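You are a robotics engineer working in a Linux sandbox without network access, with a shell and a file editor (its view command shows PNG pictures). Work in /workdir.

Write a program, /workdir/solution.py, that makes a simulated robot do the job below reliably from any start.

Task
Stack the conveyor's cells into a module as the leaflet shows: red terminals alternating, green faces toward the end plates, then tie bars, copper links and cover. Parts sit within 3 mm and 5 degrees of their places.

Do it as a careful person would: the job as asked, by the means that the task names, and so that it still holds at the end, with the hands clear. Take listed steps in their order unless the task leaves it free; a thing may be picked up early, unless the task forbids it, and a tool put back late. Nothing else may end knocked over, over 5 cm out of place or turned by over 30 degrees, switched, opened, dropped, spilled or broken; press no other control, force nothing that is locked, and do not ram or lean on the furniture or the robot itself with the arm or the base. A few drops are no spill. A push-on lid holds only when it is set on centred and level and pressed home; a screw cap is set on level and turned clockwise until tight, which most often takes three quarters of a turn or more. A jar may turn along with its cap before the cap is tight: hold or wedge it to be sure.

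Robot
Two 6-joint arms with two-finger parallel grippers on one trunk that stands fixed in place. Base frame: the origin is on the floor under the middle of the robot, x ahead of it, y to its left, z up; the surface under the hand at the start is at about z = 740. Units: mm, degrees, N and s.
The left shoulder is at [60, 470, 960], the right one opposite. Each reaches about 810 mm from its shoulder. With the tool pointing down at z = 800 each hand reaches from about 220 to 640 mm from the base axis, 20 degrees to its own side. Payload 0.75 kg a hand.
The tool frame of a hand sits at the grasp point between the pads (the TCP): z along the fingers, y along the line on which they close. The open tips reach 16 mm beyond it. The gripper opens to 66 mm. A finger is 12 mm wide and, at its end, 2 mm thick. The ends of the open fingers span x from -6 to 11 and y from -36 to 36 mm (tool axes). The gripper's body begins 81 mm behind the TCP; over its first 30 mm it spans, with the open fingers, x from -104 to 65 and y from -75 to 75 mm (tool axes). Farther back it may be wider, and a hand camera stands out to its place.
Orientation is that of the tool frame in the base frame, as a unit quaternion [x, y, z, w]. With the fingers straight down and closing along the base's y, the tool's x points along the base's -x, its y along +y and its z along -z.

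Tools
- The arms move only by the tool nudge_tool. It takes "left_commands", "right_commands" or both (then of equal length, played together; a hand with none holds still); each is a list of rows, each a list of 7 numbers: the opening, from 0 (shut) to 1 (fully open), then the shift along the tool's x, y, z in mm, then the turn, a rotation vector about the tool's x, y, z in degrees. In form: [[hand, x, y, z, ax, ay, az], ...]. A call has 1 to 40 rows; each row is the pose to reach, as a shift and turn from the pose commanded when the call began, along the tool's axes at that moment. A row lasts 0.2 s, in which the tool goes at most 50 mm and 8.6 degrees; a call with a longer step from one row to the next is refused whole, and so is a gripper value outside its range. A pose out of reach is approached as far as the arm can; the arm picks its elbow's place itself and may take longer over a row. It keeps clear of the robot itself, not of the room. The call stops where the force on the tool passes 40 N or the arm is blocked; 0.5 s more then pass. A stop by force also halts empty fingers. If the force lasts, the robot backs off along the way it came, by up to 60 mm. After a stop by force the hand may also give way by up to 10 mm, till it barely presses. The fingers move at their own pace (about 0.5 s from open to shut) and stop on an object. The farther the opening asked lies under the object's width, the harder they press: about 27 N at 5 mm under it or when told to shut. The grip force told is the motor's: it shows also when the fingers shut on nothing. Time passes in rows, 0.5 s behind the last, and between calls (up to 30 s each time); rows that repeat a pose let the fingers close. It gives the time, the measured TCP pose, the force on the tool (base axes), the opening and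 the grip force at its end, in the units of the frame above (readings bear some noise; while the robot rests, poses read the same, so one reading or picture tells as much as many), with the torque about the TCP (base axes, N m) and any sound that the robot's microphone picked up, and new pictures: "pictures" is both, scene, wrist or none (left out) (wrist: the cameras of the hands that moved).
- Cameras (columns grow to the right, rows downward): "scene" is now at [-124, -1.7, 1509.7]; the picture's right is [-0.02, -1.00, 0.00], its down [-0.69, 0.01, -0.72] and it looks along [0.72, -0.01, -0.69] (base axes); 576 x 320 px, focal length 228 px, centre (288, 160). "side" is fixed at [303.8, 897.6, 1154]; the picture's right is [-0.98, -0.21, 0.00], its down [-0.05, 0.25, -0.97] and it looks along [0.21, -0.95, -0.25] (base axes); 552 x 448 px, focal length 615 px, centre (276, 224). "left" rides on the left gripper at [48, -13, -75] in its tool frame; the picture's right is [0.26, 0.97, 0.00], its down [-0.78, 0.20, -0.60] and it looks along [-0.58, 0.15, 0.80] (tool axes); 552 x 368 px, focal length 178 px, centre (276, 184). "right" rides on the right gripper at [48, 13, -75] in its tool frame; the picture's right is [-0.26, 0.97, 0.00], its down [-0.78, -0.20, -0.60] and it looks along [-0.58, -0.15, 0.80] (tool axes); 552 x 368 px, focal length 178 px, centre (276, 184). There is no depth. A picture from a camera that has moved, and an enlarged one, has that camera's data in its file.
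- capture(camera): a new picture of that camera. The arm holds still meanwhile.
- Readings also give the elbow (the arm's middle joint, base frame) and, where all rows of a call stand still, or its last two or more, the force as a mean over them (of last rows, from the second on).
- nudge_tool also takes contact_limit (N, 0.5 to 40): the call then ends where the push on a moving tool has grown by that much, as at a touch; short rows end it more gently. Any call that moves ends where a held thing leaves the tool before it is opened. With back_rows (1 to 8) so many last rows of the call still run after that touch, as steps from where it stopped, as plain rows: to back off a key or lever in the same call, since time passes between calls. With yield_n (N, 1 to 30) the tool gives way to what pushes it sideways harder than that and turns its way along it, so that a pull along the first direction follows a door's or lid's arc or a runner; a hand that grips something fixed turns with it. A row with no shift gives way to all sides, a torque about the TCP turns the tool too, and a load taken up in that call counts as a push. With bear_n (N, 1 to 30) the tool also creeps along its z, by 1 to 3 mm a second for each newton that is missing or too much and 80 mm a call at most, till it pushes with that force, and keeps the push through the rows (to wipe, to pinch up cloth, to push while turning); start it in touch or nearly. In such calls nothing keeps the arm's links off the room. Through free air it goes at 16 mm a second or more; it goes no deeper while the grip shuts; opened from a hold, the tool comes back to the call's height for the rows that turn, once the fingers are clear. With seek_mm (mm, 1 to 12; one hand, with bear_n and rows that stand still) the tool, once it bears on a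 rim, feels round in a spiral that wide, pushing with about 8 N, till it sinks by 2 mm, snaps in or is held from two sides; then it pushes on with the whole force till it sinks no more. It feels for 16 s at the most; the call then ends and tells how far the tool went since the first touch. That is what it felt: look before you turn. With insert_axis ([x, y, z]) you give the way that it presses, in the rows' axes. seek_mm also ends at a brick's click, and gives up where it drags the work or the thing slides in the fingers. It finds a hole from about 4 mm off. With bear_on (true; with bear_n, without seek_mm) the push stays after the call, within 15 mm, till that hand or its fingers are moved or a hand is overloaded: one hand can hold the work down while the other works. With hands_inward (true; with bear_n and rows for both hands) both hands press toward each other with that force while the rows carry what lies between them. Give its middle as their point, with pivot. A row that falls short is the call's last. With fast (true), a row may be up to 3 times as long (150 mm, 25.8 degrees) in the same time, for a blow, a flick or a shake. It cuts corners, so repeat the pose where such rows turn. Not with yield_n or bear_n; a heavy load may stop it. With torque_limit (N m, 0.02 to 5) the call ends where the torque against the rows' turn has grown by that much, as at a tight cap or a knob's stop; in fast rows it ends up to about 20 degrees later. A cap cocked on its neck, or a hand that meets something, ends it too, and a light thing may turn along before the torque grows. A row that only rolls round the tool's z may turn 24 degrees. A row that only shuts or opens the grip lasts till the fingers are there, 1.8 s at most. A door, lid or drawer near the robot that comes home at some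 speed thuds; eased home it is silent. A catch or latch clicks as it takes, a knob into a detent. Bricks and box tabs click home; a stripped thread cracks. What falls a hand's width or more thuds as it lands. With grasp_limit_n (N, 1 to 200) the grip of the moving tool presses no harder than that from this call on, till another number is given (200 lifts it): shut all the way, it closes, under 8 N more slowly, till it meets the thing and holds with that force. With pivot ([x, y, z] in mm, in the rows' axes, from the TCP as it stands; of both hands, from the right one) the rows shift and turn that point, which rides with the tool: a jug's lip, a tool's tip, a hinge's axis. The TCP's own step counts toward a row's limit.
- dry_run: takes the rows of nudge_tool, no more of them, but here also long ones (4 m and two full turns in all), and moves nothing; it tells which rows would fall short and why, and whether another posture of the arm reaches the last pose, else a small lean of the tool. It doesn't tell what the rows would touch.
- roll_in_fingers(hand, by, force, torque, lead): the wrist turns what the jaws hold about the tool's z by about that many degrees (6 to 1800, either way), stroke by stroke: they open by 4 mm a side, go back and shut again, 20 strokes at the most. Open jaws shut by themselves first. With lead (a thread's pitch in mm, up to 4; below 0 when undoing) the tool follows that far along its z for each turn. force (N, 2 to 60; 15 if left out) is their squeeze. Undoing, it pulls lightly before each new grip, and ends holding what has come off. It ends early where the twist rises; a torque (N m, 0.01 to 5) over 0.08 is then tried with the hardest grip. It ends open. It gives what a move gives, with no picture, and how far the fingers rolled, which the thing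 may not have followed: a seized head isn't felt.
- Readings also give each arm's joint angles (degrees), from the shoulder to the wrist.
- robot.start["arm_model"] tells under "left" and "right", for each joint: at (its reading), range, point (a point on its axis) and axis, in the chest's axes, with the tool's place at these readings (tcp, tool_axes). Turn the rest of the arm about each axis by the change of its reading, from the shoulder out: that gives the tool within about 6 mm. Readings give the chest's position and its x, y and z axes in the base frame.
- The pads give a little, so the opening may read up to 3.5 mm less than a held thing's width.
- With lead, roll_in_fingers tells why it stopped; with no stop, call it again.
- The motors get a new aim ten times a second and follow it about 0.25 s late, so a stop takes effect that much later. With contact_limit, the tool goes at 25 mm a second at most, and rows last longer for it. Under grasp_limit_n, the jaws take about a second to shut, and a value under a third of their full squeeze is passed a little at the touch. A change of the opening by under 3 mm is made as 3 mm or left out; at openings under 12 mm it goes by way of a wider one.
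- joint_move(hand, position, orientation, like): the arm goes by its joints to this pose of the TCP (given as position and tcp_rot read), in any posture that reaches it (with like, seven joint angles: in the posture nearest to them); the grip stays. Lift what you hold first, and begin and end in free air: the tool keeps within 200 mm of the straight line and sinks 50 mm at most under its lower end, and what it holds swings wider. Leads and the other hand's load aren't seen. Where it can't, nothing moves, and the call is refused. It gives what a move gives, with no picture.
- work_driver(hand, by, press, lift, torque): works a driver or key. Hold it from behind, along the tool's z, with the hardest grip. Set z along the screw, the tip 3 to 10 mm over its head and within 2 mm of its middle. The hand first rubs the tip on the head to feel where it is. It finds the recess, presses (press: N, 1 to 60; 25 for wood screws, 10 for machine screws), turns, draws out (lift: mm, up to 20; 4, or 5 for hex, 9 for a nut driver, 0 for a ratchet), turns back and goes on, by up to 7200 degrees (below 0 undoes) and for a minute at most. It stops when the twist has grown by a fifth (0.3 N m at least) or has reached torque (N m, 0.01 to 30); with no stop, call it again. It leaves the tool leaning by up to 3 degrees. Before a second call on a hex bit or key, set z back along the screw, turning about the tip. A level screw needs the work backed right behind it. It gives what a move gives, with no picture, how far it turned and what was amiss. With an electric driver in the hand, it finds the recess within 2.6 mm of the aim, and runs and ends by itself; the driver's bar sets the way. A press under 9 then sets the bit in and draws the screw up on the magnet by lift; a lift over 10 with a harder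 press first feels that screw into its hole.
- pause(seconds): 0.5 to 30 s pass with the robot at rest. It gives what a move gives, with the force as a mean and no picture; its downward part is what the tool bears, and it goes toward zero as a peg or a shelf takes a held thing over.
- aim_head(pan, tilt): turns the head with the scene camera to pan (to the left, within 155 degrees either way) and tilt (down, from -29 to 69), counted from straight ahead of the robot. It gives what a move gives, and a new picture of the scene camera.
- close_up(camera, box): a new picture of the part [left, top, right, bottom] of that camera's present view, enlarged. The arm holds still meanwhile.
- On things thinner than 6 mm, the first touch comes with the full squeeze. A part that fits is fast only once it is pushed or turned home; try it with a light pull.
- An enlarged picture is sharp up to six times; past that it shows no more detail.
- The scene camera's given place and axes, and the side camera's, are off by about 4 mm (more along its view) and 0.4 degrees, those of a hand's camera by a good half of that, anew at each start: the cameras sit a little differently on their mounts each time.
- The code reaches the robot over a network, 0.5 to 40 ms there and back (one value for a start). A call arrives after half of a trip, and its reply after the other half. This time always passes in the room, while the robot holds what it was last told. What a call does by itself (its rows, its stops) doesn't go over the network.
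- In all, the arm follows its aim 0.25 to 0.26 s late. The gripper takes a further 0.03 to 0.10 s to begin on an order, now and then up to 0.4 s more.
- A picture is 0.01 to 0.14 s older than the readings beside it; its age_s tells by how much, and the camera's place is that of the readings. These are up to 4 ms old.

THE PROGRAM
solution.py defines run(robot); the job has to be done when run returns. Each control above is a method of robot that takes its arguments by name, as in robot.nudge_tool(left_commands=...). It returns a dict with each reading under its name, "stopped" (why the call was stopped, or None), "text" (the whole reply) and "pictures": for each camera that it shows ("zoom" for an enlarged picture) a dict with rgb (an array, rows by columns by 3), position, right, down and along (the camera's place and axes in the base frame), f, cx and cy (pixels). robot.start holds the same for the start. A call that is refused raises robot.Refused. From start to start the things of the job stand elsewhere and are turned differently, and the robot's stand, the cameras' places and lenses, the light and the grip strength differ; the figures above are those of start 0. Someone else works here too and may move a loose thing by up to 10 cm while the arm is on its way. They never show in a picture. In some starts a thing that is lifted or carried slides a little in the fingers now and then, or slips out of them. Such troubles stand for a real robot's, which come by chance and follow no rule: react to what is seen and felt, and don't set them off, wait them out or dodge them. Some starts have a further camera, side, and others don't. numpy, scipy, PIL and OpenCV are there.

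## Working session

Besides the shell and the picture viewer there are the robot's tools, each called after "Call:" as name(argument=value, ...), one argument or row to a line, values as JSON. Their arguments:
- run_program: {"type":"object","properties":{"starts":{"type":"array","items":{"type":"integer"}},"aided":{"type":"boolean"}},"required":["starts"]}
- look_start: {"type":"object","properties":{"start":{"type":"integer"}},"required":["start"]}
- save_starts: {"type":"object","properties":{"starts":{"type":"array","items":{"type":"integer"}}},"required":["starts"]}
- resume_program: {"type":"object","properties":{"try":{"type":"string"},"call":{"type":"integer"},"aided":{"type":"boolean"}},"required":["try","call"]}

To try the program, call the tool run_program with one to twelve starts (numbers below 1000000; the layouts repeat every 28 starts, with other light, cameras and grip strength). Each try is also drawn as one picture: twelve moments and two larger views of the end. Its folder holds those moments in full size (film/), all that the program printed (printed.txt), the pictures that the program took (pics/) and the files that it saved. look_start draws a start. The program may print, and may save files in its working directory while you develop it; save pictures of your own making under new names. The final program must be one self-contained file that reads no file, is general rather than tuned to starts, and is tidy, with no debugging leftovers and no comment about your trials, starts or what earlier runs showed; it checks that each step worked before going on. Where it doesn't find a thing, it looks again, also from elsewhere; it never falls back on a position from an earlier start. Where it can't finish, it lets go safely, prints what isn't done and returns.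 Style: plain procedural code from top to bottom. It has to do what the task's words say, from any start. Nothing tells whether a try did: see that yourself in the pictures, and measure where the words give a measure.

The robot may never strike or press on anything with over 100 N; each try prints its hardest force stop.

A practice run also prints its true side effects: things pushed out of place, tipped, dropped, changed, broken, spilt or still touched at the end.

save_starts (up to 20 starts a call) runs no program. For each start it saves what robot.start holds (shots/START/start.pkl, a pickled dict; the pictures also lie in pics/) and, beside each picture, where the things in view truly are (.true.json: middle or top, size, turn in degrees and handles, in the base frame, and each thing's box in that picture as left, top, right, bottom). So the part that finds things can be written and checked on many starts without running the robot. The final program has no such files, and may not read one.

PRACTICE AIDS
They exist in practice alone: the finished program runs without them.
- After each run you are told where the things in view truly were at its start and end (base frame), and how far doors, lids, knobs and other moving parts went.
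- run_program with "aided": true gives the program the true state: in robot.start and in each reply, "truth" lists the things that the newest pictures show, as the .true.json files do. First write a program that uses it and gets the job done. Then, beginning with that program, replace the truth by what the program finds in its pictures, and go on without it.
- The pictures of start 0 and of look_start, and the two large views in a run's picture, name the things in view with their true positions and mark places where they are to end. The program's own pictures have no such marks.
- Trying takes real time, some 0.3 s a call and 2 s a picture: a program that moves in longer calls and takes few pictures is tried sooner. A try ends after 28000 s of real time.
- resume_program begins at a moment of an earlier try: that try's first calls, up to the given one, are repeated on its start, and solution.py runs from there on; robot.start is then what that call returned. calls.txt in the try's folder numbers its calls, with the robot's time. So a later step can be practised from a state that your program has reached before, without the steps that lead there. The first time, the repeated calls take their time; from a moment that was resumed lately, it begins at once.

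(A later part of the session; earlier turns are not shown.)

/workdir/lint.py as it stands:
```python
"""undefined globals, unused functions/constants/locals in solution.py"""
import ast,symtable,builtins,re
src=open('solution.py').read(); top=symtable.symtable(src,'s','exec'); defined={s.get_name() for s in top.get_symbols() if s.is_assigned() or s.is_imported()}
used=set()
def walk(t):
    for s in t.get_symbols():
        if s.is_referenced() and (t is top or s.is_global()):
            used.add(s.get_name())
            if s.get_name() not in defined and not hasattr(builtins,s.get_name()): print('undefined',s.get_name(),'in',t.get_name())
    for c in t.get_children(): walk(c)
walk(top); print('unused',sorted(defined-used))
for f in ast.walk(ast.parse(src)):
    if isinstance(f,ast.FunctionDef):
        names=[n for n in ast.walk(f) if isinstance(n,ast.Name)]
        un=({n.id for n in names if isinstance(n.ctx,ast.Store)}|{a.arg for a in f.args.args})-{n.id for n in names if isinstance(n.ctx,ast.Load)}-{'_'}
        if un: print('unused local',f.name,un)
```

```bash
cd /workdir && ls && wc -l *.py && cat mk && python3 lint.py
```

```text
a.py
a1.py
a10.py
a11.py
a12.py
a12b.py
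a13.py
a14.py
a15.py
a16.py
a17.py
a18.py
a19.py
a2.py
a20.py
a21.py
a22.py
a23.py
a24.py
a25.py
a26.py
a27.py
a28.py
a29.py
a3.py
a30.py
a4.py
a5.py
a6.py
a7.py
a8.py
a9.py
arm.py
ba0.py
ba1.py
bak5
bak7
bak8
build.py
cal1.py
cal2.py
dev.py
dry.py
exp_a.py
exp_b.py
exp_c.py
exp_d.py
exp_e.py
fake.py
find.py
g2.py
g_base.py
g_cell.py
g_parts.py
hand.py
harness.py
job.py
kin.py
lint.py
mk
models.py
mont.py
move.py
offline.py
pics
plan.py
plot.py
runs
see.py
shots
sim.py
sim_plan.py
sm.sh
solution.py
start0
sub.py
t1.py
t2.py
tmp
top.py
util.py
vis.py
     2 a.py
    10 a1.py
    15 a10.py
    16 a11.py
    16 a12.py
     8 a12b.py
    11 a13.py
    16 a14.py
    16 a15.py
    26 a16.py
    17 a17.py
    13 a18.py
    11 a19.py
    32 a2.py
    15 a20.py
    13 a21.py
     7 a22.py
    19 a23.py
    15 a24.py
    11 a25.py
    12 a26.py
    10 a27.py
    14 a28.py
    17 a29.py
    16 a3.py
    29 a30.py
    21 a4.py
    14 a5.py
    10 a6.py
    35 a7.py
    35 a8.py
    12 a9.py
    54 arm.py
    39 ba0.py
    74 ba1.py
    13 build.py
    33 cal1.py
    39 cal2.py
    61 dev.py
    34 dry.py
    19 exp_a.py
    59 exp_b.py
    22 exp_c.py
     5 exp_d.py
    25 exp_e.py
    27 fake.py
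   141 find.py
    21 g2.py
    30 g_base.py
    40 g_cell.py
    67 g_parts.py
   272 hand.py
    56 harness.py
   196 job.py
    21 kin.py
    16 lint.py
   114 models.py
    13 mont.py
   245 move.py
    21 offline.py
   252 plan.py
    17 plot.py
   110 see.py
    85 sim.py
    34 sim_plan.py
  1562 solution.py
     5 sub.py
    24 t1.py
     9 t2.py
    13 top.py
    28 util.py
   244 vis.py
  4654 total
#!/bin/sh
python3 build.py "$@" vis.py models.py arm.py see.py move.py plan.py hand.py find.py job.py
undefined ROBOT in persistent_load
undefined ROBOT in mark
undefined ROBOT in keep
undefined ROBOT in run
unused []
unused local persistent_id {'s'}
unused local persistent_load {'s'}
```

```bash
cd /workdir && cat models.py arm.py see.py
```

```text
from vis import *
DARK, LIGHT, RED, BLUE = (-1, -1, -1), (1, 1, 1), (1, -0.7, -0.7), (-1, -0.1, 0.6)
TEAL, GREEN, COPPER, GOLDEN, ORANGE = (-1, 0.65, 0.3), (-1, 0.3, -0.7), (1, 0, -1), (0.3, 1, -1), (1, -0.1, -1)
COLOURS = ['red', 'copper', 'teal', 'dark', 'grey', 'olive', 'blue', 'dim']
TABLE, BELT, FLOOR, RAILS, POSTS, DECK, PITCH, PLATE_Y = 740.0, 790.0, 24.0, 13.2, 39.4, 92.5, 26.87, 117.2

def span(sign, a, b):
    return min(sign * a, sign * b), max(sign * a, sign * b)

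def base_model():
    """The fixture; its origin lies on the table under the middle of the module."""
    boxes = [((-100.8, -148.6, 0), (100.8, 179.2, 15.6)), ((-74.3, -144.6, 15.6), (74.3, 174.6, FLOOR))]
    edges = [box(*boxes[0], ANY, 8, 1, 0.3, True), box(*boxes[1], TEAL, 5, foot=True)]
    for s in (-1, 1):
        x0, x1 = span(s, 74, 83.4)
        for y0, y1 in ((-PLATE_Y + 13.3, PLATE_Y - 13.3), (PLATE_Y + 13.3, 173)):
            boxes.append(((x0, y0, 15.6), (x1, y1, 37.2)))
            edges.append(box(*boxes[-1], GREEN, 5, 1))
        x0, x1 = span(s, 75.4, 97)
        for y in (-PLATE_Y, PLATE_Y):
            boxes.append(((x0, y - 13.3, 15.6), (x1, y + 13.3, 63.4)))
            edges += [box(*boxes[-1], DARK, 2.5, 1.5), rectangle(*span(s, 75.4, 87.5), y - 4.1, y + 4.1, 63.4, DARK, 2.5)]
    for k in range(8):
        corners = [(-83.5, (k - 3.5) * PITCH + y, z) for y, z in ((-8.6, 19.8), (8.6, 19.8), (8.6, 36.5), (-8.6, 36.5))]
        edges.append(patch(corners, -X, (0.3, -1, -0.1) if k % 2 else (1, -0.6, -0.2), 3, 0.6 if k % 2 else 1))
    return np.vstack(edges), np.array(boxes)

def cell_model():
    """Origin under the middle, x toward the red terminal; a green face is on the side of +y."""
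    boxes = [((-73.8, -13.25, 0), (73.8, 13.25, 91.2))]
    edges = [box(*boxes[0], BLUE, 5, 0.3, 0.7, foot=True),
             rectangle(14.35, 32.1, -8.65, 8.65, 91.2, (1, 1, 0.3), 2.5), rectangle(-11.65, 11.65, -7, 7, 91.2, (-1, 0, 0.5), 2.5)]
    for s in (-1, 1):
        x0, x1 = span(s, 39.6, 72.25)
        boxes += [((x0, -12.15, 91.2), (x1, 12.15, 93.5)), ((56 * s - 9.15, -8.8, 93.5), (56 * s + 9.15, 8.8, 95.35)),
                  ((56 * s - 2.9, -2.9, 95.35), (56 * s + 2.9, 2.9, 103.5))]
        edges += [box(*boxes[-3], RED if s > 0 else DARK, 2.5, 0.5, foot=True),
                  box(*boxes[-2], (-0.2, 1, 1) if s > 0 else LIGHT, 2.5, 0.3, foot=True),
                  line((-39, 12.05 * s, 91.2), (39, 12.05 * s, 91.2), s * Y, Z, Z, (1, 0.4, 0.3), 2.5)]
    return np.vstack(edges), np.array(boxes)

def plate_model():
    """Origin under the middle, x along it."""
    boxes = [((-74, -9, 0), (74, 9, DECK)), ((74, -3, 0), (85.7, 3, 60)), ((-85.7, -3, 0), (-74, 3, 60)), ((-11, -4, DECK), (11, 4, 124.6))]
    edges = [box(*boxes[0], ANY, 5, 0.3, 0.7, True), box(*boxes[1], ANY, 4, 1, 0.7, True), box(*boxes[2], ANY, 4, 1, 0.7, True), box(*boxes[3], ANY, 2.5, 2, 0.7)]
    for s in (-1, 1):
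        boxes.append(((26 * s - 2.6, -2.6, DECK), (26 * s + 2.6, 2.6, 108.5)))
        edges += [rod((26 * s, 0, DECK), 3, 14, ANY, 3, weight=0.5), ring(np.array((0, 4 * s, 112.5)), 3.2, DARK, 12, normal=s * Y),
                  rectangle(36.75 * s, 53.45 * s, -6.3, 6.3, DECK, DARK, 2), rectangle(55.7 * s, 70.4 * s, -6.3, 6.3, DECK, DARK, 2),
                  line((-74, 9 * s, DECK), (74, 9 * s, DECK), s * Y, Z, Z, ANY, 5, 0.7)]
    return np.vstack(edges), np.array(boxes)

def bar_model():
    boxes = [((-128, -7.8, 0), (128, 7.8, 10))]
    edges = [box(*boxes[0], DARK, 3, foot=True)] + [ring(np.array((s * 117.2, 0, 10)), 4, ANY, weight=0.5) for s in (-1, 1)]
    return np.vstack(edges), np.array(boxes)

def link_model(colour):
    sheet = box((-24.5, -10, 0), (24.5, 10, 1.6), colour, 1.5, 0.3, foot=True)
    edges = [sheet[np.abs(sheet[:, 0]) > 5]]
    for s in (-1, 1):
        arch = ring(np.array((0, 10 * s, 5.4)), 5, colour, 24, normal=s * Y)
        arch = arch[arch[:, 2] > 5.5]
        arch[:, 12:15], arch[:, 6:9] = arch[:, 6:9], unit(arch[:, 6:9] + s * Y)
        edges += [hole((13.45 * s, 0, 1.6), 4.5, 1.6, colour, 24), arch]
    return np.vstack(edges), np.array([((-4.8, -10, 0), (4.8, 10, 8)), ((-3, -10, 0), (3, 10, 10))])

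def cover_model():
    boxes = [((-40.4, -9.2, 21.1), (40.4, 9.2, 39.5))]
    edges = [box(*boxes[0], ORANGE, 3, 2, foot=True), box((-133.9, -76.2, 20), (133.9, 76.2, 21.1), ORANGE, 5, foot=True),
             rectangle(-130.3, 130.3, -72.6, 72.6, 21.1, (-1, 0.1, 1), 5)]
    for s in (-1, 1):
        for u in (-1, 1):
            (x0, x1), (y0, y1) = span(s, 110.9, 124.5), span(u, 40.4, 76.3)
            boxes.append(((x0, y0, 0), (x1, y1, 18.5)))
            edges.append(box(*boxes[-1], ORANGE, 3, 0.5, 0.7, True))
    return np.vstack(edges), np.array(boxes)

def marks(colour, weight, xs, ys, zs):
    """Points of a part that show a colour, or with a negative weight must not show it."""
    points = list(product(xs, ys, zs))
    return [(*point, COLOURS.index(colour), weight / len(points)) for point in points]

def kind(name, model, share, yaws, skin, *groups, glass=()):
    """A kind of part. A true fit finds at least `share` of its edges; a search starts from the first of its marks.
    Its `boxes` hide what lies behind them, the first in the colours of its `skin`; its `body` also has what can be seen through."""
    edges, boxes = model
    return SimpleNamespace(name=name, edges=edges, boxes=boxes, body=np.array([*boxes, *glass]), share=share, yaws=yaws,
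                           skin=[COLOURS.index(colour) for colour in skin], marks=np.vstack(groups))

BASE = kind('base', base_model(), 0.55, np.arange(-30, 31, 3), ['teal'],
            marks('teal', 1, (0, -50, 66), (15, -136, -60, 90, 166), [FLOOR]),
            marks('teal', -1, (0, -50, 66), (-154, 186), [FLOOR]), marks('teal', -1, (-88, 100), (-60, 15, 90), [FLOOR]))
CELL = kind('cell', cell_model(), 0.45, np.arange(0, 360, 5), ['blue', 'olive', 'red'],
            marks('red', 0.5, (69, 43), (0, -9, 9), [93.5]), marks('dark', 0.5, (-69, -43), (0, -9, 9), [93.5]),
            marks('dark', -1, (-30, -15, 0), (-6, 6), [91.2]), marks('red', -1, (30, 0, -30), [0], [91.2]))
PLATE = kind('end plate', plate_model(), 0.65, np.arange(0, 360, 4), ['dim'],
             marks('dark', 0.5, (63, 45, -45, -63), [0], [92]), marks('grey', 0.5, (-64, -32, 0, 32, 64), [0], (15, 45, 75)),
             marks('dark', -1, (-15, 15), [0], (80, 92)), marks('grey', -0.3, (-84, 84), [0], (80, 100)))
BAR = kind('tie bar', bar_model(), 0.78, np.arange(0, 180, 2.5), ['dark'],
           marks('dark', 1, (0, -122, -90, -60, -30, 30, 60, 90, 122), [0], [7]),
           marks('dark', -1, (-100, -50, 0, 50, 100), (-17, 17), [5]), marks('dark', -1, (-138, 138), [0], [5]))
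LINK = kind('copper link', link_model(COPPER), 0.6, np.arange(0, 180, 10), ['copper'],
            marks('copper', 0.2, (0, -6, 6), (0, -6, 6), [3]), marks('copper', 0.8, (-21, -11, 11, 21), (-7, 7), [1.6]),
            marks('copper', -1, (-19, 19), (-16, 16), [1.6]), marks('copper', -1, (-31, 31), (-5, 5), [1.6]))
COVER = kind('cover', cover_model(), 0.6, np.arange(0, 180, 4), ['copper'],
             marks('copper', 0.6, (0, -34, -17, 17, 34), [0], [33.5]), marks('copper', 0.4, (-118, 118), (-58, 58), [9.5]),
             marks('copper', -1, (-56, 56), [0], [27.5]), marks('copper', -1, (-25, 25), (-35, 35), [21.5]),
             glass=[((-133.9, -76.2, 18.5), (133.9, 76.2, 21.1))])
LINK_ON_CELLS = SimpleNamespace(edges=link_model(GOLDEN)[0], boxes=LINK.boxes)

def looks(kind, T):
    """The model of a kind at a pose: over the cells' red and black a link shows other colour steps than over the table."""
    return LINK_ON_CELLS if kind is LINK and T[2, 3] > TABLE + 100 else kind
from vis import *
SIDE = {'left': -1, 'right': 1}
LINKS = np.array([(0, 0, 0), (60, 0, 300), (0, 0, 300), (0, 0, 0), (0, 0, 0), (0, 0, 200)], float)
DOWN = turn(180 * Y)

def shoulder(hand):
    return np.array([60, -470 * SIDE[hand], 960.0])

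def chain(hand, q):
    """Tool poses at the joint angles q."""
    T = pose(shoulder(hand))
    for axis, angle, link in zip((SIDE[hand] * Z, Y, Y, SIDE[hand] * Z, Y, SIDE[hand] * Z), np.transpose(q), LINKS):
        T = T @ pose(rotation=turn(np.multiply.outer(angle, axis))) @ pose(link)
    return T

def joints(hand, T):
    """Joint angles for tool poses, with the elbow up."""
    x, y, z = (T[..., :3, 3] - 200 * T[..., :3, 2] - shoulder(hand)).T
    upper, slant = np.hypot(60, 300), np.arctan2(60, 300)
    bend = np.arccos(np.clip((x * x + y * y + z * z - upper ** 2 - 300 ** 2) / (600 * upper), -1, 1))
    swing = np.arctan2(y, x)
    lift = np.arctan2(np.hypot(x, y), z) - np.arctan2(300 * np.sin(bend), upper + 300 * np.cos(bend))
    N = turn(np.multiply.outer(-np.degrees(lift + bend), Y)) @ turn(np.multiply.outer(-np.degrees(swing), Z)) @ T[..., :3, :3]
    wrist = np.arctan2(N[..., 1, 2], N[..., 0, 2]), np.arccos(np.clip(N[..., 2, 2], -1, 1)), np.arctan2(N[..., 2, 1], -N[..., 2, 0])
    return np.degrees([swing, lift - slant, bend + slant, *wrist]).T * [SIDE[hand], 1, 1, SIDE[hand], 1, SIDE[hand]]

def finger(side, gap):
    """Corners of a finger's cross-sections in the tool frame, from the tip up."""
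    return np.array([[(u * width, side * (gap / 2 + y), 16 - up) for u in (-1, 1) for y in (inner, outer)]
                     for up, width, inner, outer in ((0, 6.4, 0, 2.4), (30, 17, 2, 16.5), (52, 25, 4, 24.5), (68, 30, 5, 27), (78, 21, 6, 27))])

@cache
def finger_points(gap):
    """Points on both fingers, densest at the tips."""
    points = []
    for side in (-1, 1):
        corners = finger(side, gap).reshape(5, 12)
        for up in (0, 3, 6, 10, 14, 19, 24, 30, 37, 44, 52, 60, 68, 78):
            a, b, c, d = np.reshape([np.interp(up, (0, 30, 52, 68, 78), column) for column in corners.T], (4, 3))
            points += [np.linspace(a, c, 4 + up // 15), np.linspace(b, d, 4 + up // 15), [(a + b) / 2, (c + d) / 2]]
    return np.vstack(points)

def shell(boxes, spacing):
    """Points on the faces of boxes."""
    points = []
    for lo, hi in np.array(boxes, float):
        grid = np.array(list(product(*(np.linspace(a, b, int((b - a) / spacing) + 2) for a, b in zip(lo, hi)))))
        points.append(grid[((grid == lo) | (grid == hi)).any(1)])
    return np.vstack(points)

HAND_BOXES = np.array([((-22, -75, -100), (22, 75, -72)), ((22, -30, -95), (65, 30, -70)), ((-120, -24, -135), (-45, 24, -89)),
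                       ((-45, -35, -170), (35, 35, -100)), ((-45, -45, -245), (45, 45, -170))], float)
HAND_POINTS = shell(HAND_BOXES, 20)
ROBOT_DECK = ((0, -600, 0), (185, 600, 850))
from models import *

def colour_maps(pic):
    """How well each pixel shows each of COLOURS, with the table taken as white."""
    if 'maps' not in pic:
        some = pic['smooth'][::4, ::4].reshape(-1, 3)
        some = some[(np.ptp(some, axis=1) < 0.3 * some.max(1)) & (some.max(1) > 60)]
        white = np.median(some[some.sum(1) >= np.median(some.sum(1))], 0) if len(some) > 50 else np.full(3, 180.0)
        r, g, b = np.moveaxis(pic['smooth'] / white, 2, 0)
        top = np.maximum.reduce([r, g, b]) + 0.05

        def above(value, level, soft=0.1):
            return np.clip((value - level) / soft + 0.5, 0, 1)
        warm, pale = (g - b) / top, 1 - above((top - 0.05 - np.minimum.reduce([r, g, b])) / top, 0.3)
        pic['maps'] = np.stack([above((r - g) / top, 0.3) * (1 - above(warm, 0.12)),
                                above((r - b) / top, 0.24) * above(warm, 0.06, 0.06) * above((r - g) / top, 0.08),
                                above((g - r) / top, 0.3) * above(b / g.clip(0.1), 0.75) * above(warm, -0.03),
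                                1 - above(top, 0.36, 0.12), above(top, 0.33) * (1 - above(top, 0.72, 0.2)) * pale,
                                above(warm, 0.08) * above(r / g.clip(0.1), 0.65), above((b - r) / top, 0.3) * above(-warm, 0.05), 1 - above(top, 0.78, 0.2)], 2)
        if 'mask' in pic:
            pic['maps'][pic['mask']] = 0
    return pic['maps']

def colour_at(pics, points, colour):
    """The strength of a colour at points in space, by the picture that shows it best."""
    best = 0
    for pic in pics:
        maps, uv = colour_maps(pic), np.rint(project(pic, points)).astype(int)
        inside = ((uv >= 0) & (uv < maps.shape[1::-1])).all(-1)
        best = np.maximum(best, inside * maps[uv[..., 1] * inside, uv[..., 0] * inside, colour])
    return best

def doubt(pic, T):
    """Covariance of where a thing at T appears, from that of the camera's pose."""
    A = lever(T[:3, 3] - pic['pose'][:3, 3])
    return A @ pic['doubt'] @ A.T

def candidates(pics, kind, level, area, count, others):
    """Upright poses on a level, within an area (lowest and highest corner), at which the kind's marks show best."""
    anchor, seeds = kind.marks[0, :3], []
    for pic in pics:
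        rows, columns = np.nonzero(colour_maps(pic)[..., int(kind.marks[0, 3])] > 0.5)
        pixels = np.c_[columns, rows]
        seeds.append(on_level(pic, pixels[rays(pic, pixels)[:, 2] < -0.2], level + anchor[2]))
    seeds = np.vstack(seeds)
    seeds = seeds[((seeds[:, :2] > area[0]) & (seeds[:, :2] < area[1])).all(1)]
    seeds = seeds[np.unique(np.rint(seeds[:, :2] / 4) @ [1, 1000], return_index=True)[1]]
    seeds = seeds[~hidden(pics[0]['pose'][:3, 3], seeds, [(T, boxes + [[-2], [2]]) for T, boxes in others])]
    found = []
    for yaw in kind.yaws:
        R = turn(yaw * Z)
        score = colour_at(pics, seeds[:, None] + (kind.marks[:, :3] - anchor) @ R.T, kind.marks[:, 3].astype(int)) @ kind.marks[:, 4]
        found.append(np.c_[score, seeds - R @ anchor, np.full(len(seeds), yaw)][score > 0.35])
    found, best = np.vstack(found), []
    while len(found) and len(best) < count:
        top = found[found[:, 0].argmax()]
        best.append((top[0], pose(top[1:4], turn(top[4] * Z))))
        found = found[(np.linalg.norm(found[:, 1:3] - top[1:3], axis=1) > 14) | (np.abs(np.sin(np.radians(found[:, 4] - top[4]))) > 0.4)]
    return best

def part(kind, T, merit=0):
    return SimpleNamespace(kind=kind, pose=T, merit=merit, fixed=False, moved=False, olive=0, green=False, failures=[])

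def upright(T, level):
    return pose(np.r_[T[:2, 3], level], turn(np.degrees(np.arctan2(T[1, 0], T[0, 0])) * Z))

def lean_of(T):
    return np.degrees(np.arccos(min(T[2, 2], 1)))

def tipped(kind, T, angle):
    """A pose tipped by an angle over one of the long edges of the foot."""
    edge = np.copysign(kind.boxes[0, 1, 1], -angle) * Y
    return T @ pose(edge, turn(angle * X)) @ pose(-edge)

def solids(things):
    return [(thing.pose, thing.kind.boxes) for thing in things]

def apart_from(things, *left_out):
    return [thing for thing in things if not any(thing is other for other in left_out)]

def same(kind, A, B):
    """Whether two poses of a kind overlap too much to be two things."""
    return (np.abs(apply(inv(A), B[:3, 3])[:2]) < np.maximum(kind.edges[:, :2].max(0) * [1.2, 1.5], 14)).all()

def detect(pics, kind, level, area, count, known=()):
    """Up to `count` new things of a kind that the pictures show, the surest first."""
    results, others = [], solids(known)
    for score, guess in candidates(pics, kind, level, area, 2 * count + 4, others):
        if any(thing.kind is kind and same(kind, thing.pose, guess) for thing in known):
            continue
        T, share, _ = fit(pics, looks(kind, guess), guess, doubt(pics[0], guess) + spread((4, 4, 0.5), 0.1, 1.5 * (kind.yaws[1] - kind.yaws[0]) ** 0.7), others)
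        if share > kind.share:
            results.append(part(kind, upright(T, level), score * share))
    things = []
    for thing in sorted(results, key=lambda thing: -thing.merit):
        if thing.merit > 0.9 * kind.share and not any(same(kind, other.pose, thing.pose) for other in things):
            things.append(thing)
    return things[:count]

def trace(pics, kind, guess, play, others):
    """The poses, each with its merit, of a thing that may lie far from the guess, and higher or tilted by the play."""
    cov, results = spread((28, 28, play), play, 16), []
    inner = np.array(list(product(*np.linspace(*kind.boxes[0], 6)[1:-1].T)))
    for draw in np.random.default_rng(2).normal(size=(8, 6)) * np.sqrt(np.diag(cov)) * np.linspace(0, 1.4, 8)[:, None]:
        T = fit(pics, looks(kind, guess), moved(guess, draw), cov, others)[0]
        T, share, _ = fit(pics, looks(kind, guess), T, spread((3, 3, play / 2), play / 2, 2), others)
        points = apply(T, inner)
        shown = np.max([colour_at(pics, points, colour) for colour in kind.skin], 0)[~hidden(pics[0]['pose'][:3, 3], points, others)]
        results.append((share * min(shown.sum() / (0.75 * len(shown) + 8), 1) - np.linalg.norm((T - guess)[:3, 3]) / 2500, T))
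    return results
```

```bash
cd /workdir && cat move.py
```

```text
from arm import *
from see import *
PLAY = np.array([0.17, 0.8, 0.5, 0.2, 0.27, 0.2])
SAG = np.array([0, -1.2, -0.25, 0, -0.15, 0])
JITTER = np.array([0.1, 0.13, 0.2, 0.13, 0.2, 0.13])
GIVE = np.array([0, 0.0095, 0.01, 0.02, 0.02, 0])
SUBSETS = np.array(list(product((0, 1), repeat=6)))[1:]
LOWEST, HIGHEST, LEANS = np.array([-167, -80, 34, -167, 14, -167]), np.array([167, 65, 148, 167, 120, 167]), np.arange(-10, 45, 0.2)
MOUNT = {'left': pose((47.7, -12.6, -74.7), turn((-31.14, -23.95, 72.45))), 'right': pose((47.7, 12.6, -74.8), turn((-25.68, -33.35, 100.83)))}
ERRORS = np.r_[1, 0.7, 0.7, 2.5, 2, 2.5, 2.5, 2.5, 2.5, 0.25, 0.25, 0.25, 6, 6, 5]

class Mishap(Exception):
    """A step has not gone as planned."""

def need(condition, failure):
    if not condition:
        raise Mishap(failure)

def attempt(step, job, *arguments):
    """Runs a step, and tells whether it went through."""
    try:
        step(job, *arguments)
    except (Mishap, job.robot.Refused, np.linalg.LinAlgError) as mishap:
        print(f'{step.__name__}: {mishap}')
        return False
    return True

def new_arm(name, picture):
    """`error` holds the offsets of the six joints, of the camera's mount and of the shoulder;
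    `offset` is what the last picture of the module added to them."""
    return SimpleNamespace(name=name, error=np.zeros(15), spread=np.diag(ERRORS ** 2), offset=pose(), opening=1.0, aim=None,
                           held=None, grip=None, parked=False, adrift=False, bias=SAG.copy(),
                           lens={'f': picture['f'], 'centre': picture['centre']})

def note(job, reply):
    for arm in job.arms:
        arm.q = joints(arm.name, pose(reply[arm.name + '_position'], Rotation.from_quat(reply[arm.name + '_tcp_rot']).as_matrix()))
        arm.gap = reply[arm.name + '_finger_gap']
        if arm.held:
            arm.held.pose = tool(arm) @ arm.grip
    job.reply = reply

def tool(arm, q=None, error=None):
    """Where the tool truly is."""
    q, error = arm.q if q is None else q, arm.error if error is None else error
    return arm.offset @ pose(error[12:]) @ chain(arm.name, q + error[:6])

def camera(arm, q=None, error=None):
    error = arm.error if error is None else error
    return tool(arm, q, error) @ moved(MOUNT[arm.name], error[6:12])

def reading_for(arm, T):
    return joints(arm.name, pose(-arm.error[12:]) @ inv(arm.offset) @ T) - arm.error[:6]

def slopes(arm):
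    """The tool's step for a degree of each joint."""
    T, *others = tool(arm, arm.q + np.vstack([np.zeros(6), 0.01 * np.eye(6)]))
    return np.array([difference(other, T) / 0.01 for other in others]).T

def strain(q):
    """Below 0 where the joints have room to spare at these readings; else by how many degrees they lack it."""
    return np.maximum(LOWEST - q, q - HIGHEST).max(-1)

def too_heavy(q, weight):
    """Whether the shoulder, which then still holds and lowers the arm, is too weak to raise it at these readings."""
    _, a, b, roll, bend, _ = np.radians(q).T
    elbow = 60 * np.cos(a) + 300 * np.sin(a)
    wrist = elbow + 300 * np.sin(a + b)
    tip = wrist + 205 * (np.cos(bend) * np.sin(a + b) + np.sin(bend) * np.cos(roll) * np.cos(a + b))
    return (7.85 * elbow + 8.73 * wrist + (2.84 + weight) * tip).T > 11300

def load(arm):
    return arm.held.kind.weight if arm.held else 0

def slipped(arm):
    return arm.held is not None and arm.gap < arm.grasp.width - 5

def adapt(arm, change):
    """Corrects the joints' sag by what a move has shown. More than friction explains means that the commanded pose has drifted."""
    arm.adrift |= (np.abs(arm.bias + change - SAG) > 2 * PLAY).any()
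    arm.bias = np.clip(arm.bias + change, SAG - 1.5 * PLAY, SAG + 1.5 * PLAY)

def centres(arm, path):
    """The commands under which the joints rest at the readings of a path, midway in their friction."""
    rise = [chain(arm.name, path + e)[..., 2, 3] - chain(arm.name, path)[..., 2, 3] for e in np.eye(6)]
    return path + arm.bias + load(arm) * GIVE * np.transpose(rise)

def jump(job, arm, q):
    """Goes to the readings q by the joints; this also fixes the pose that the arm is told. Tells whether it went."""
    if arm.adrift:
        arm.bias, arm.adrift = SAG.copy(), False
    T = chain(arm.name, centres(arm, q))
    try:
        note(job, job.robot.joint_move(hand=arm.name, position=T[:3, 3].tolist(), orientation=Rotation.from_matrix(T[:3, :3]).as_quat().tolist(),
                                       like=np.insert(q, 2, 0).tolist()))
    except job.robot.Refused:
        arm.aim = chain(arm.name, arm.q) if arm.aim is None else arm.aim
        return False
    arm.aim = T
    return True

def send(job, arm, commands):
    """Plays joint commands as rows, adding rows where a step is too long."""
    aims = [arm.aim]
    for T in chain(arm.name, np.array(commands)):
        step = difference(T, aims[-1])
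        parts = int(max(np.linalg.norm(step[:3]) / 49, np.linalg.norm(step[3:]) / 8.4)) + 1
        aims += [moved(aims[-1], step * (k + 1) / parts) for k in range(parts)]
    for first in range(1, len(aims), 40):
        steps = [inv(arm.aim) @ T for T in aims[first:first + 40]]
        rows = [np.r_[arm.opening, step[:3, 3], rotvec(step[:3, :3])].tolist() for step in steps]
        note(job, job.robot.nudge_tool(**{arm.name + '_commands': rows}))
        arm.aim = aims[first + len(rows) - 1]
        arm.adrift |= 'out of reach' in job.reply['text']
        if job.reply['stopped']:
            print('STOP', tool(arm)[:3, 3], arm.q, arm.gap)  #dbg
            for each in job.arms:
                each.aim, each.adrift = chain(each.name, each.q), True
        need(not slipped(arm), 'the part has slipped out of the fingers')
        need(not job.reply['stopped'], job.reply['stopped'])

def posture(arm, T, low, high):
    """Readings for a tool pose, leaned about the foot of what is held as far as the reach and the shoulder's bounds demand."""
    pivot = (T @ arm.grip if arm.held else T)[:3, 3]
    q = reading_for(arm, pose(pivot, turn(np.outer(LEANS, unit(np.cross(pivot - shoulder(arm.name), Z))))) @ pose(-pivot) @ T)
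    best = q[(np.maximum(strain(q) - 2, 0) + np.abs(np.clip(q[:, 1], low, high) - q[:, 1]) + 0.2 * np.abs(LEANS)).argmin()]
    best[1] = np.clip(best[1], low, high)
    return np.clip(best, LOWEST - 3, HIGHEST + 3)

def straight(arm, start, T, high=90):
    """Readings along the straight way from those at the start to a pose. The shoulder angle stays under `high` if it can."""
    A, path = tool(arm, start), [start]
    step = difference(T, A)
    for share in np.linspace(0, 1, int(np.linalg.norm(step[:3]) / 12) + 2)[1:]:
        low = path[-1][1] if too_heavy(path[-1], load(arm)) else -90
        path.append(posture(arm, moved(A, share * step), low, max(low, high)))

def paced(arm, path, speed):
    """Readings along a path, one for each row, slow at both ends."""
    T = chain(arm.name, path)
    turns = np.linalg.norm(rotvec(T[1:, :3, :3] @ T[:-1, :3, :3].transpose(0, 2, 1)), axis=1)
    rows = np.r_[0, np.cumsum(np.maximum(np.linalg.norm(np.diff(T[:, :3, 3], axis=0), axis=1) / (0.2 * speed), turns / 7.5))]
    count = int(rows[-1] + min(rows[-1], 2) + 0.98)
    pace = np.minimum(np.minimum(np.arange(count), np.arange(count)[::-1]) + 1, 3)
    return np.transpose([np.interp(np.cumsum(pace) / max(pace.sum(), 1) * rows[-1], rows, column) for column in path.T])

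def follow(job, arm, legs, speed, learn=True):
    """Moves along paths of readings, leading each joint by its sag and friction, and lets the joints come to rest."""
    path, before = np.vstack([paced(arm, leg, speed) for leg in legs] + [legs[-1][-1]]), arm.q
    commands, way, anchor, rest = [], np.zeros(6), arm.q, centres(arm, path)
    for q, centre in zip(path, rest):
        going = np.abs(q - anchor) > 0.12
        way, anchor = np.where(going, np.sign(q - anchor), way), np.where(going, q, anchor)
        commands.append(centre + way * PLAY)
    arm.parked = False
    send(job, arm, commands + [commands[-1], rest[-1]])
    LOG.append(('glide', arm.name, before, path[-1], commands[-1], way, arm.q, arm.held and arm.held.kind.name, arm.bias.copy(), job.reply[arm.name + '_force'], learn))  #dbg
    if learn:
        adapt(arm, 0.4 * np.clip(path[-1] - arm.q, -1, 1) * (np.abs(path[-1] - before) > 0.6))

def glide(job, arm, *goals, speed=80, learn=True, high=90):
    legs = [[arm.q]]
    for T in goals:
        legs.append(straight(arm, legs[-1][-1], T, high))
    follow(job, arm, legs[1:], speed, learn)

def hunt(job, arm, T, point, tolerance, tries=10):
    """Brings the tool to T in small steps of few joints, till the miss at `point` is within tolerance along each axis.
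    A miss in height is counted along the way on which the shoulder alone would lower the point. Gives the miss in mm."""
    stuck, A = np.zeros(6), lever(point - T[:3, 3])
    drop = A @ slopes(arm)[:, 1]
    A[:2] -= np.outer(drop[:2] / drop[2], A[2])
    A /= np.array(tolerance)[:, None]
    for count in range(tries + 1):
        miss, J = A @ difference(T, tool(arm)), A @ slopes(arm)
        if miss @ miss < 1.5 + 0.2 * count or count == tries:
            print('  hunt', count, miss * tolerance)  #dbg
            return np.linalg.norm((miss * tolerance)[:3])
        steps = np.linalg.pinv(J * SUBSETS[:, None]) @ miss * SUBSETS
        steps /= np.maximum(np.abs(steps).max(1, keepdims=True) / 2, 1)
        cost = ((steps @ J.T - miss) ** 2).sum(1) + SUBSETS @ ((J * JITTER) ** 2).sum(0) + 0.1 * (steps ** 2).sum(1)
        cost[(steps[:, 1] < 0) & too_heavy(arm.q, load(arm)) | (strain(arm.q + steps) > max(4, strain(arm.q)))] = np.inf
        step = steps[cost.argmin()]
        before, rest = arm.q, centres(arm, arm.q + step)
        command = rest + np.sign(step) * (PLAY + stuck * JITTER)
        send(job, arm, [command, command, rest])
        LOG.append(('hunt', arm.name, before, before + step, command, np.sign(step), arm.q, arm.held and arm.held.kind.name, arm.bias.copy(), job.reply[arm.name + '_force'], True))  #dbg
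        stuck = np.where(step != 0, (stuck + 0.5) * (np.abs(arm.q - before) < 0.3 * np.abs(step)), stuck)
        adapt(arm, 0.25 * np.clip(before + step - arm.q, -0.6, 0.6))

def set_gap(job, arm, gap):
    arm.opening = gap / 66
    note(job, job.robot.nudge_tool(**{arm.name + '_commands': [[arm.opening, 0, 0, 0, 0, 0, 0]]}))

def close_up(job, name, view, points, margin):
    """An enlarged picture of the part of a camera's view that holds the points."""
    uv = project(view, points)
    lo, hi = np.maximum(uv.min(0) - margin, 0), np.minimum(uv.max(0) + margin, 2 * view['centre'])
    if (hi - lo < 20).any():
        lo, hi = np.zeros(2), 2 * view['centre']
    return as_picture(job.robot.close_up(camera=name, box=np.r_[lo, hi].round().tolist())['pictures']['zoom'])

def wrist_picture(job, arm, points, margin=20):
    """A picture of the points by the hand's camera, with the fingers masked."""
    eye = camera(arm)
    pic = close_up(job, arm.name, {**arm.lens, 'pose': eye}, points, margin)
    slope = np.array([difference(camera(arm, error=arm.error + 0.1 * e), eye) / 0.1 for e in np.eye(15)]).T
    pic.update(pose=eye, doubt=slope @ arm.spread @ slope.T + spread(1, 0.3))
    mask = np.zeros(pic['rgb'].shape[:2], np.uint8)
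    for side in (-1, 1):
        uv = project(pic, apply(tool(arm), finger(side, arm.gap))).clip(-9000, 9000).astype(np.int32)
        for lower, upper in zip(uv, uv[1:]):
            cv2.fillConvexPoly(mask, cv2.convexHull(np.vstack([lower, upper])), 1)
    pic['mask'] = cv2.distanceTransform(1 - mask, cv2.DIST_L2, 3) < 0.025 * pic['f']
    keep(arm.name, pic, q=arm.q, gap=arm.gap, tool=tool(arm), error=arm.error, held=arm.held and (arm.held.kind.name, arm.grip), things=[(t.kind.name, t.pose) for t in job.things])  #dbg
    return pic

def scene_pictures(job, middles, width):
    """Enlarged pictures by the scene camera, each about `width` mm wide at one of the points."""
    pics, (right, down) = [], job.scene['pose'][:3, :2].T
    for middle in middles:
        pic = close_up(job, 'scene', job.scene, middle + width * np.outer((-1, 1), 0.5 * right + 0.2 * down), 0)
        pic.update(pose=job.scene['pose'], doubt=job.scene['doubt'])
        keep('scene', pic, things=[(t.kind.name, t.pose) for t in job.things])  #dbg
        pics.append(pic)
    return pics

def group(things, origin):
    """Several things as one model about `origin`."""
    edges = np.vstack([placed(looks(thing.kind, thing.pose).edges, inv(origin) @ thing.pose) for thing in things])
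    return SimpleNamespace(edges=edges, boxes=np.vstack([np.sort(apply(inv(origin) @ thing.pose, thing.kind.boxes), 1) for thing in things]))

def best_fit(pics, model, guess, cov, others=(), rounds=5):
    """Fits from several starts until two agree on the best pose."""
    results, draws = [], np.random.default_rng(1).normal(size=(rounds, 6)) @ np.linalg.cholesky(cov).T
    for k in range(rounds):
        results.append(fit(pics, model, moved(guess, 0.8 * draws[k] * (k > 0)), cov, others))
        results.sort(key=lambda result: -result[1])
        if k and results[1][1] > max(0.5, results[0][1] - 0.02):
            break
    return results[0]

def outline(thing):
    return apply(thing.pose, thing.kind.edges[::5, :3])
```

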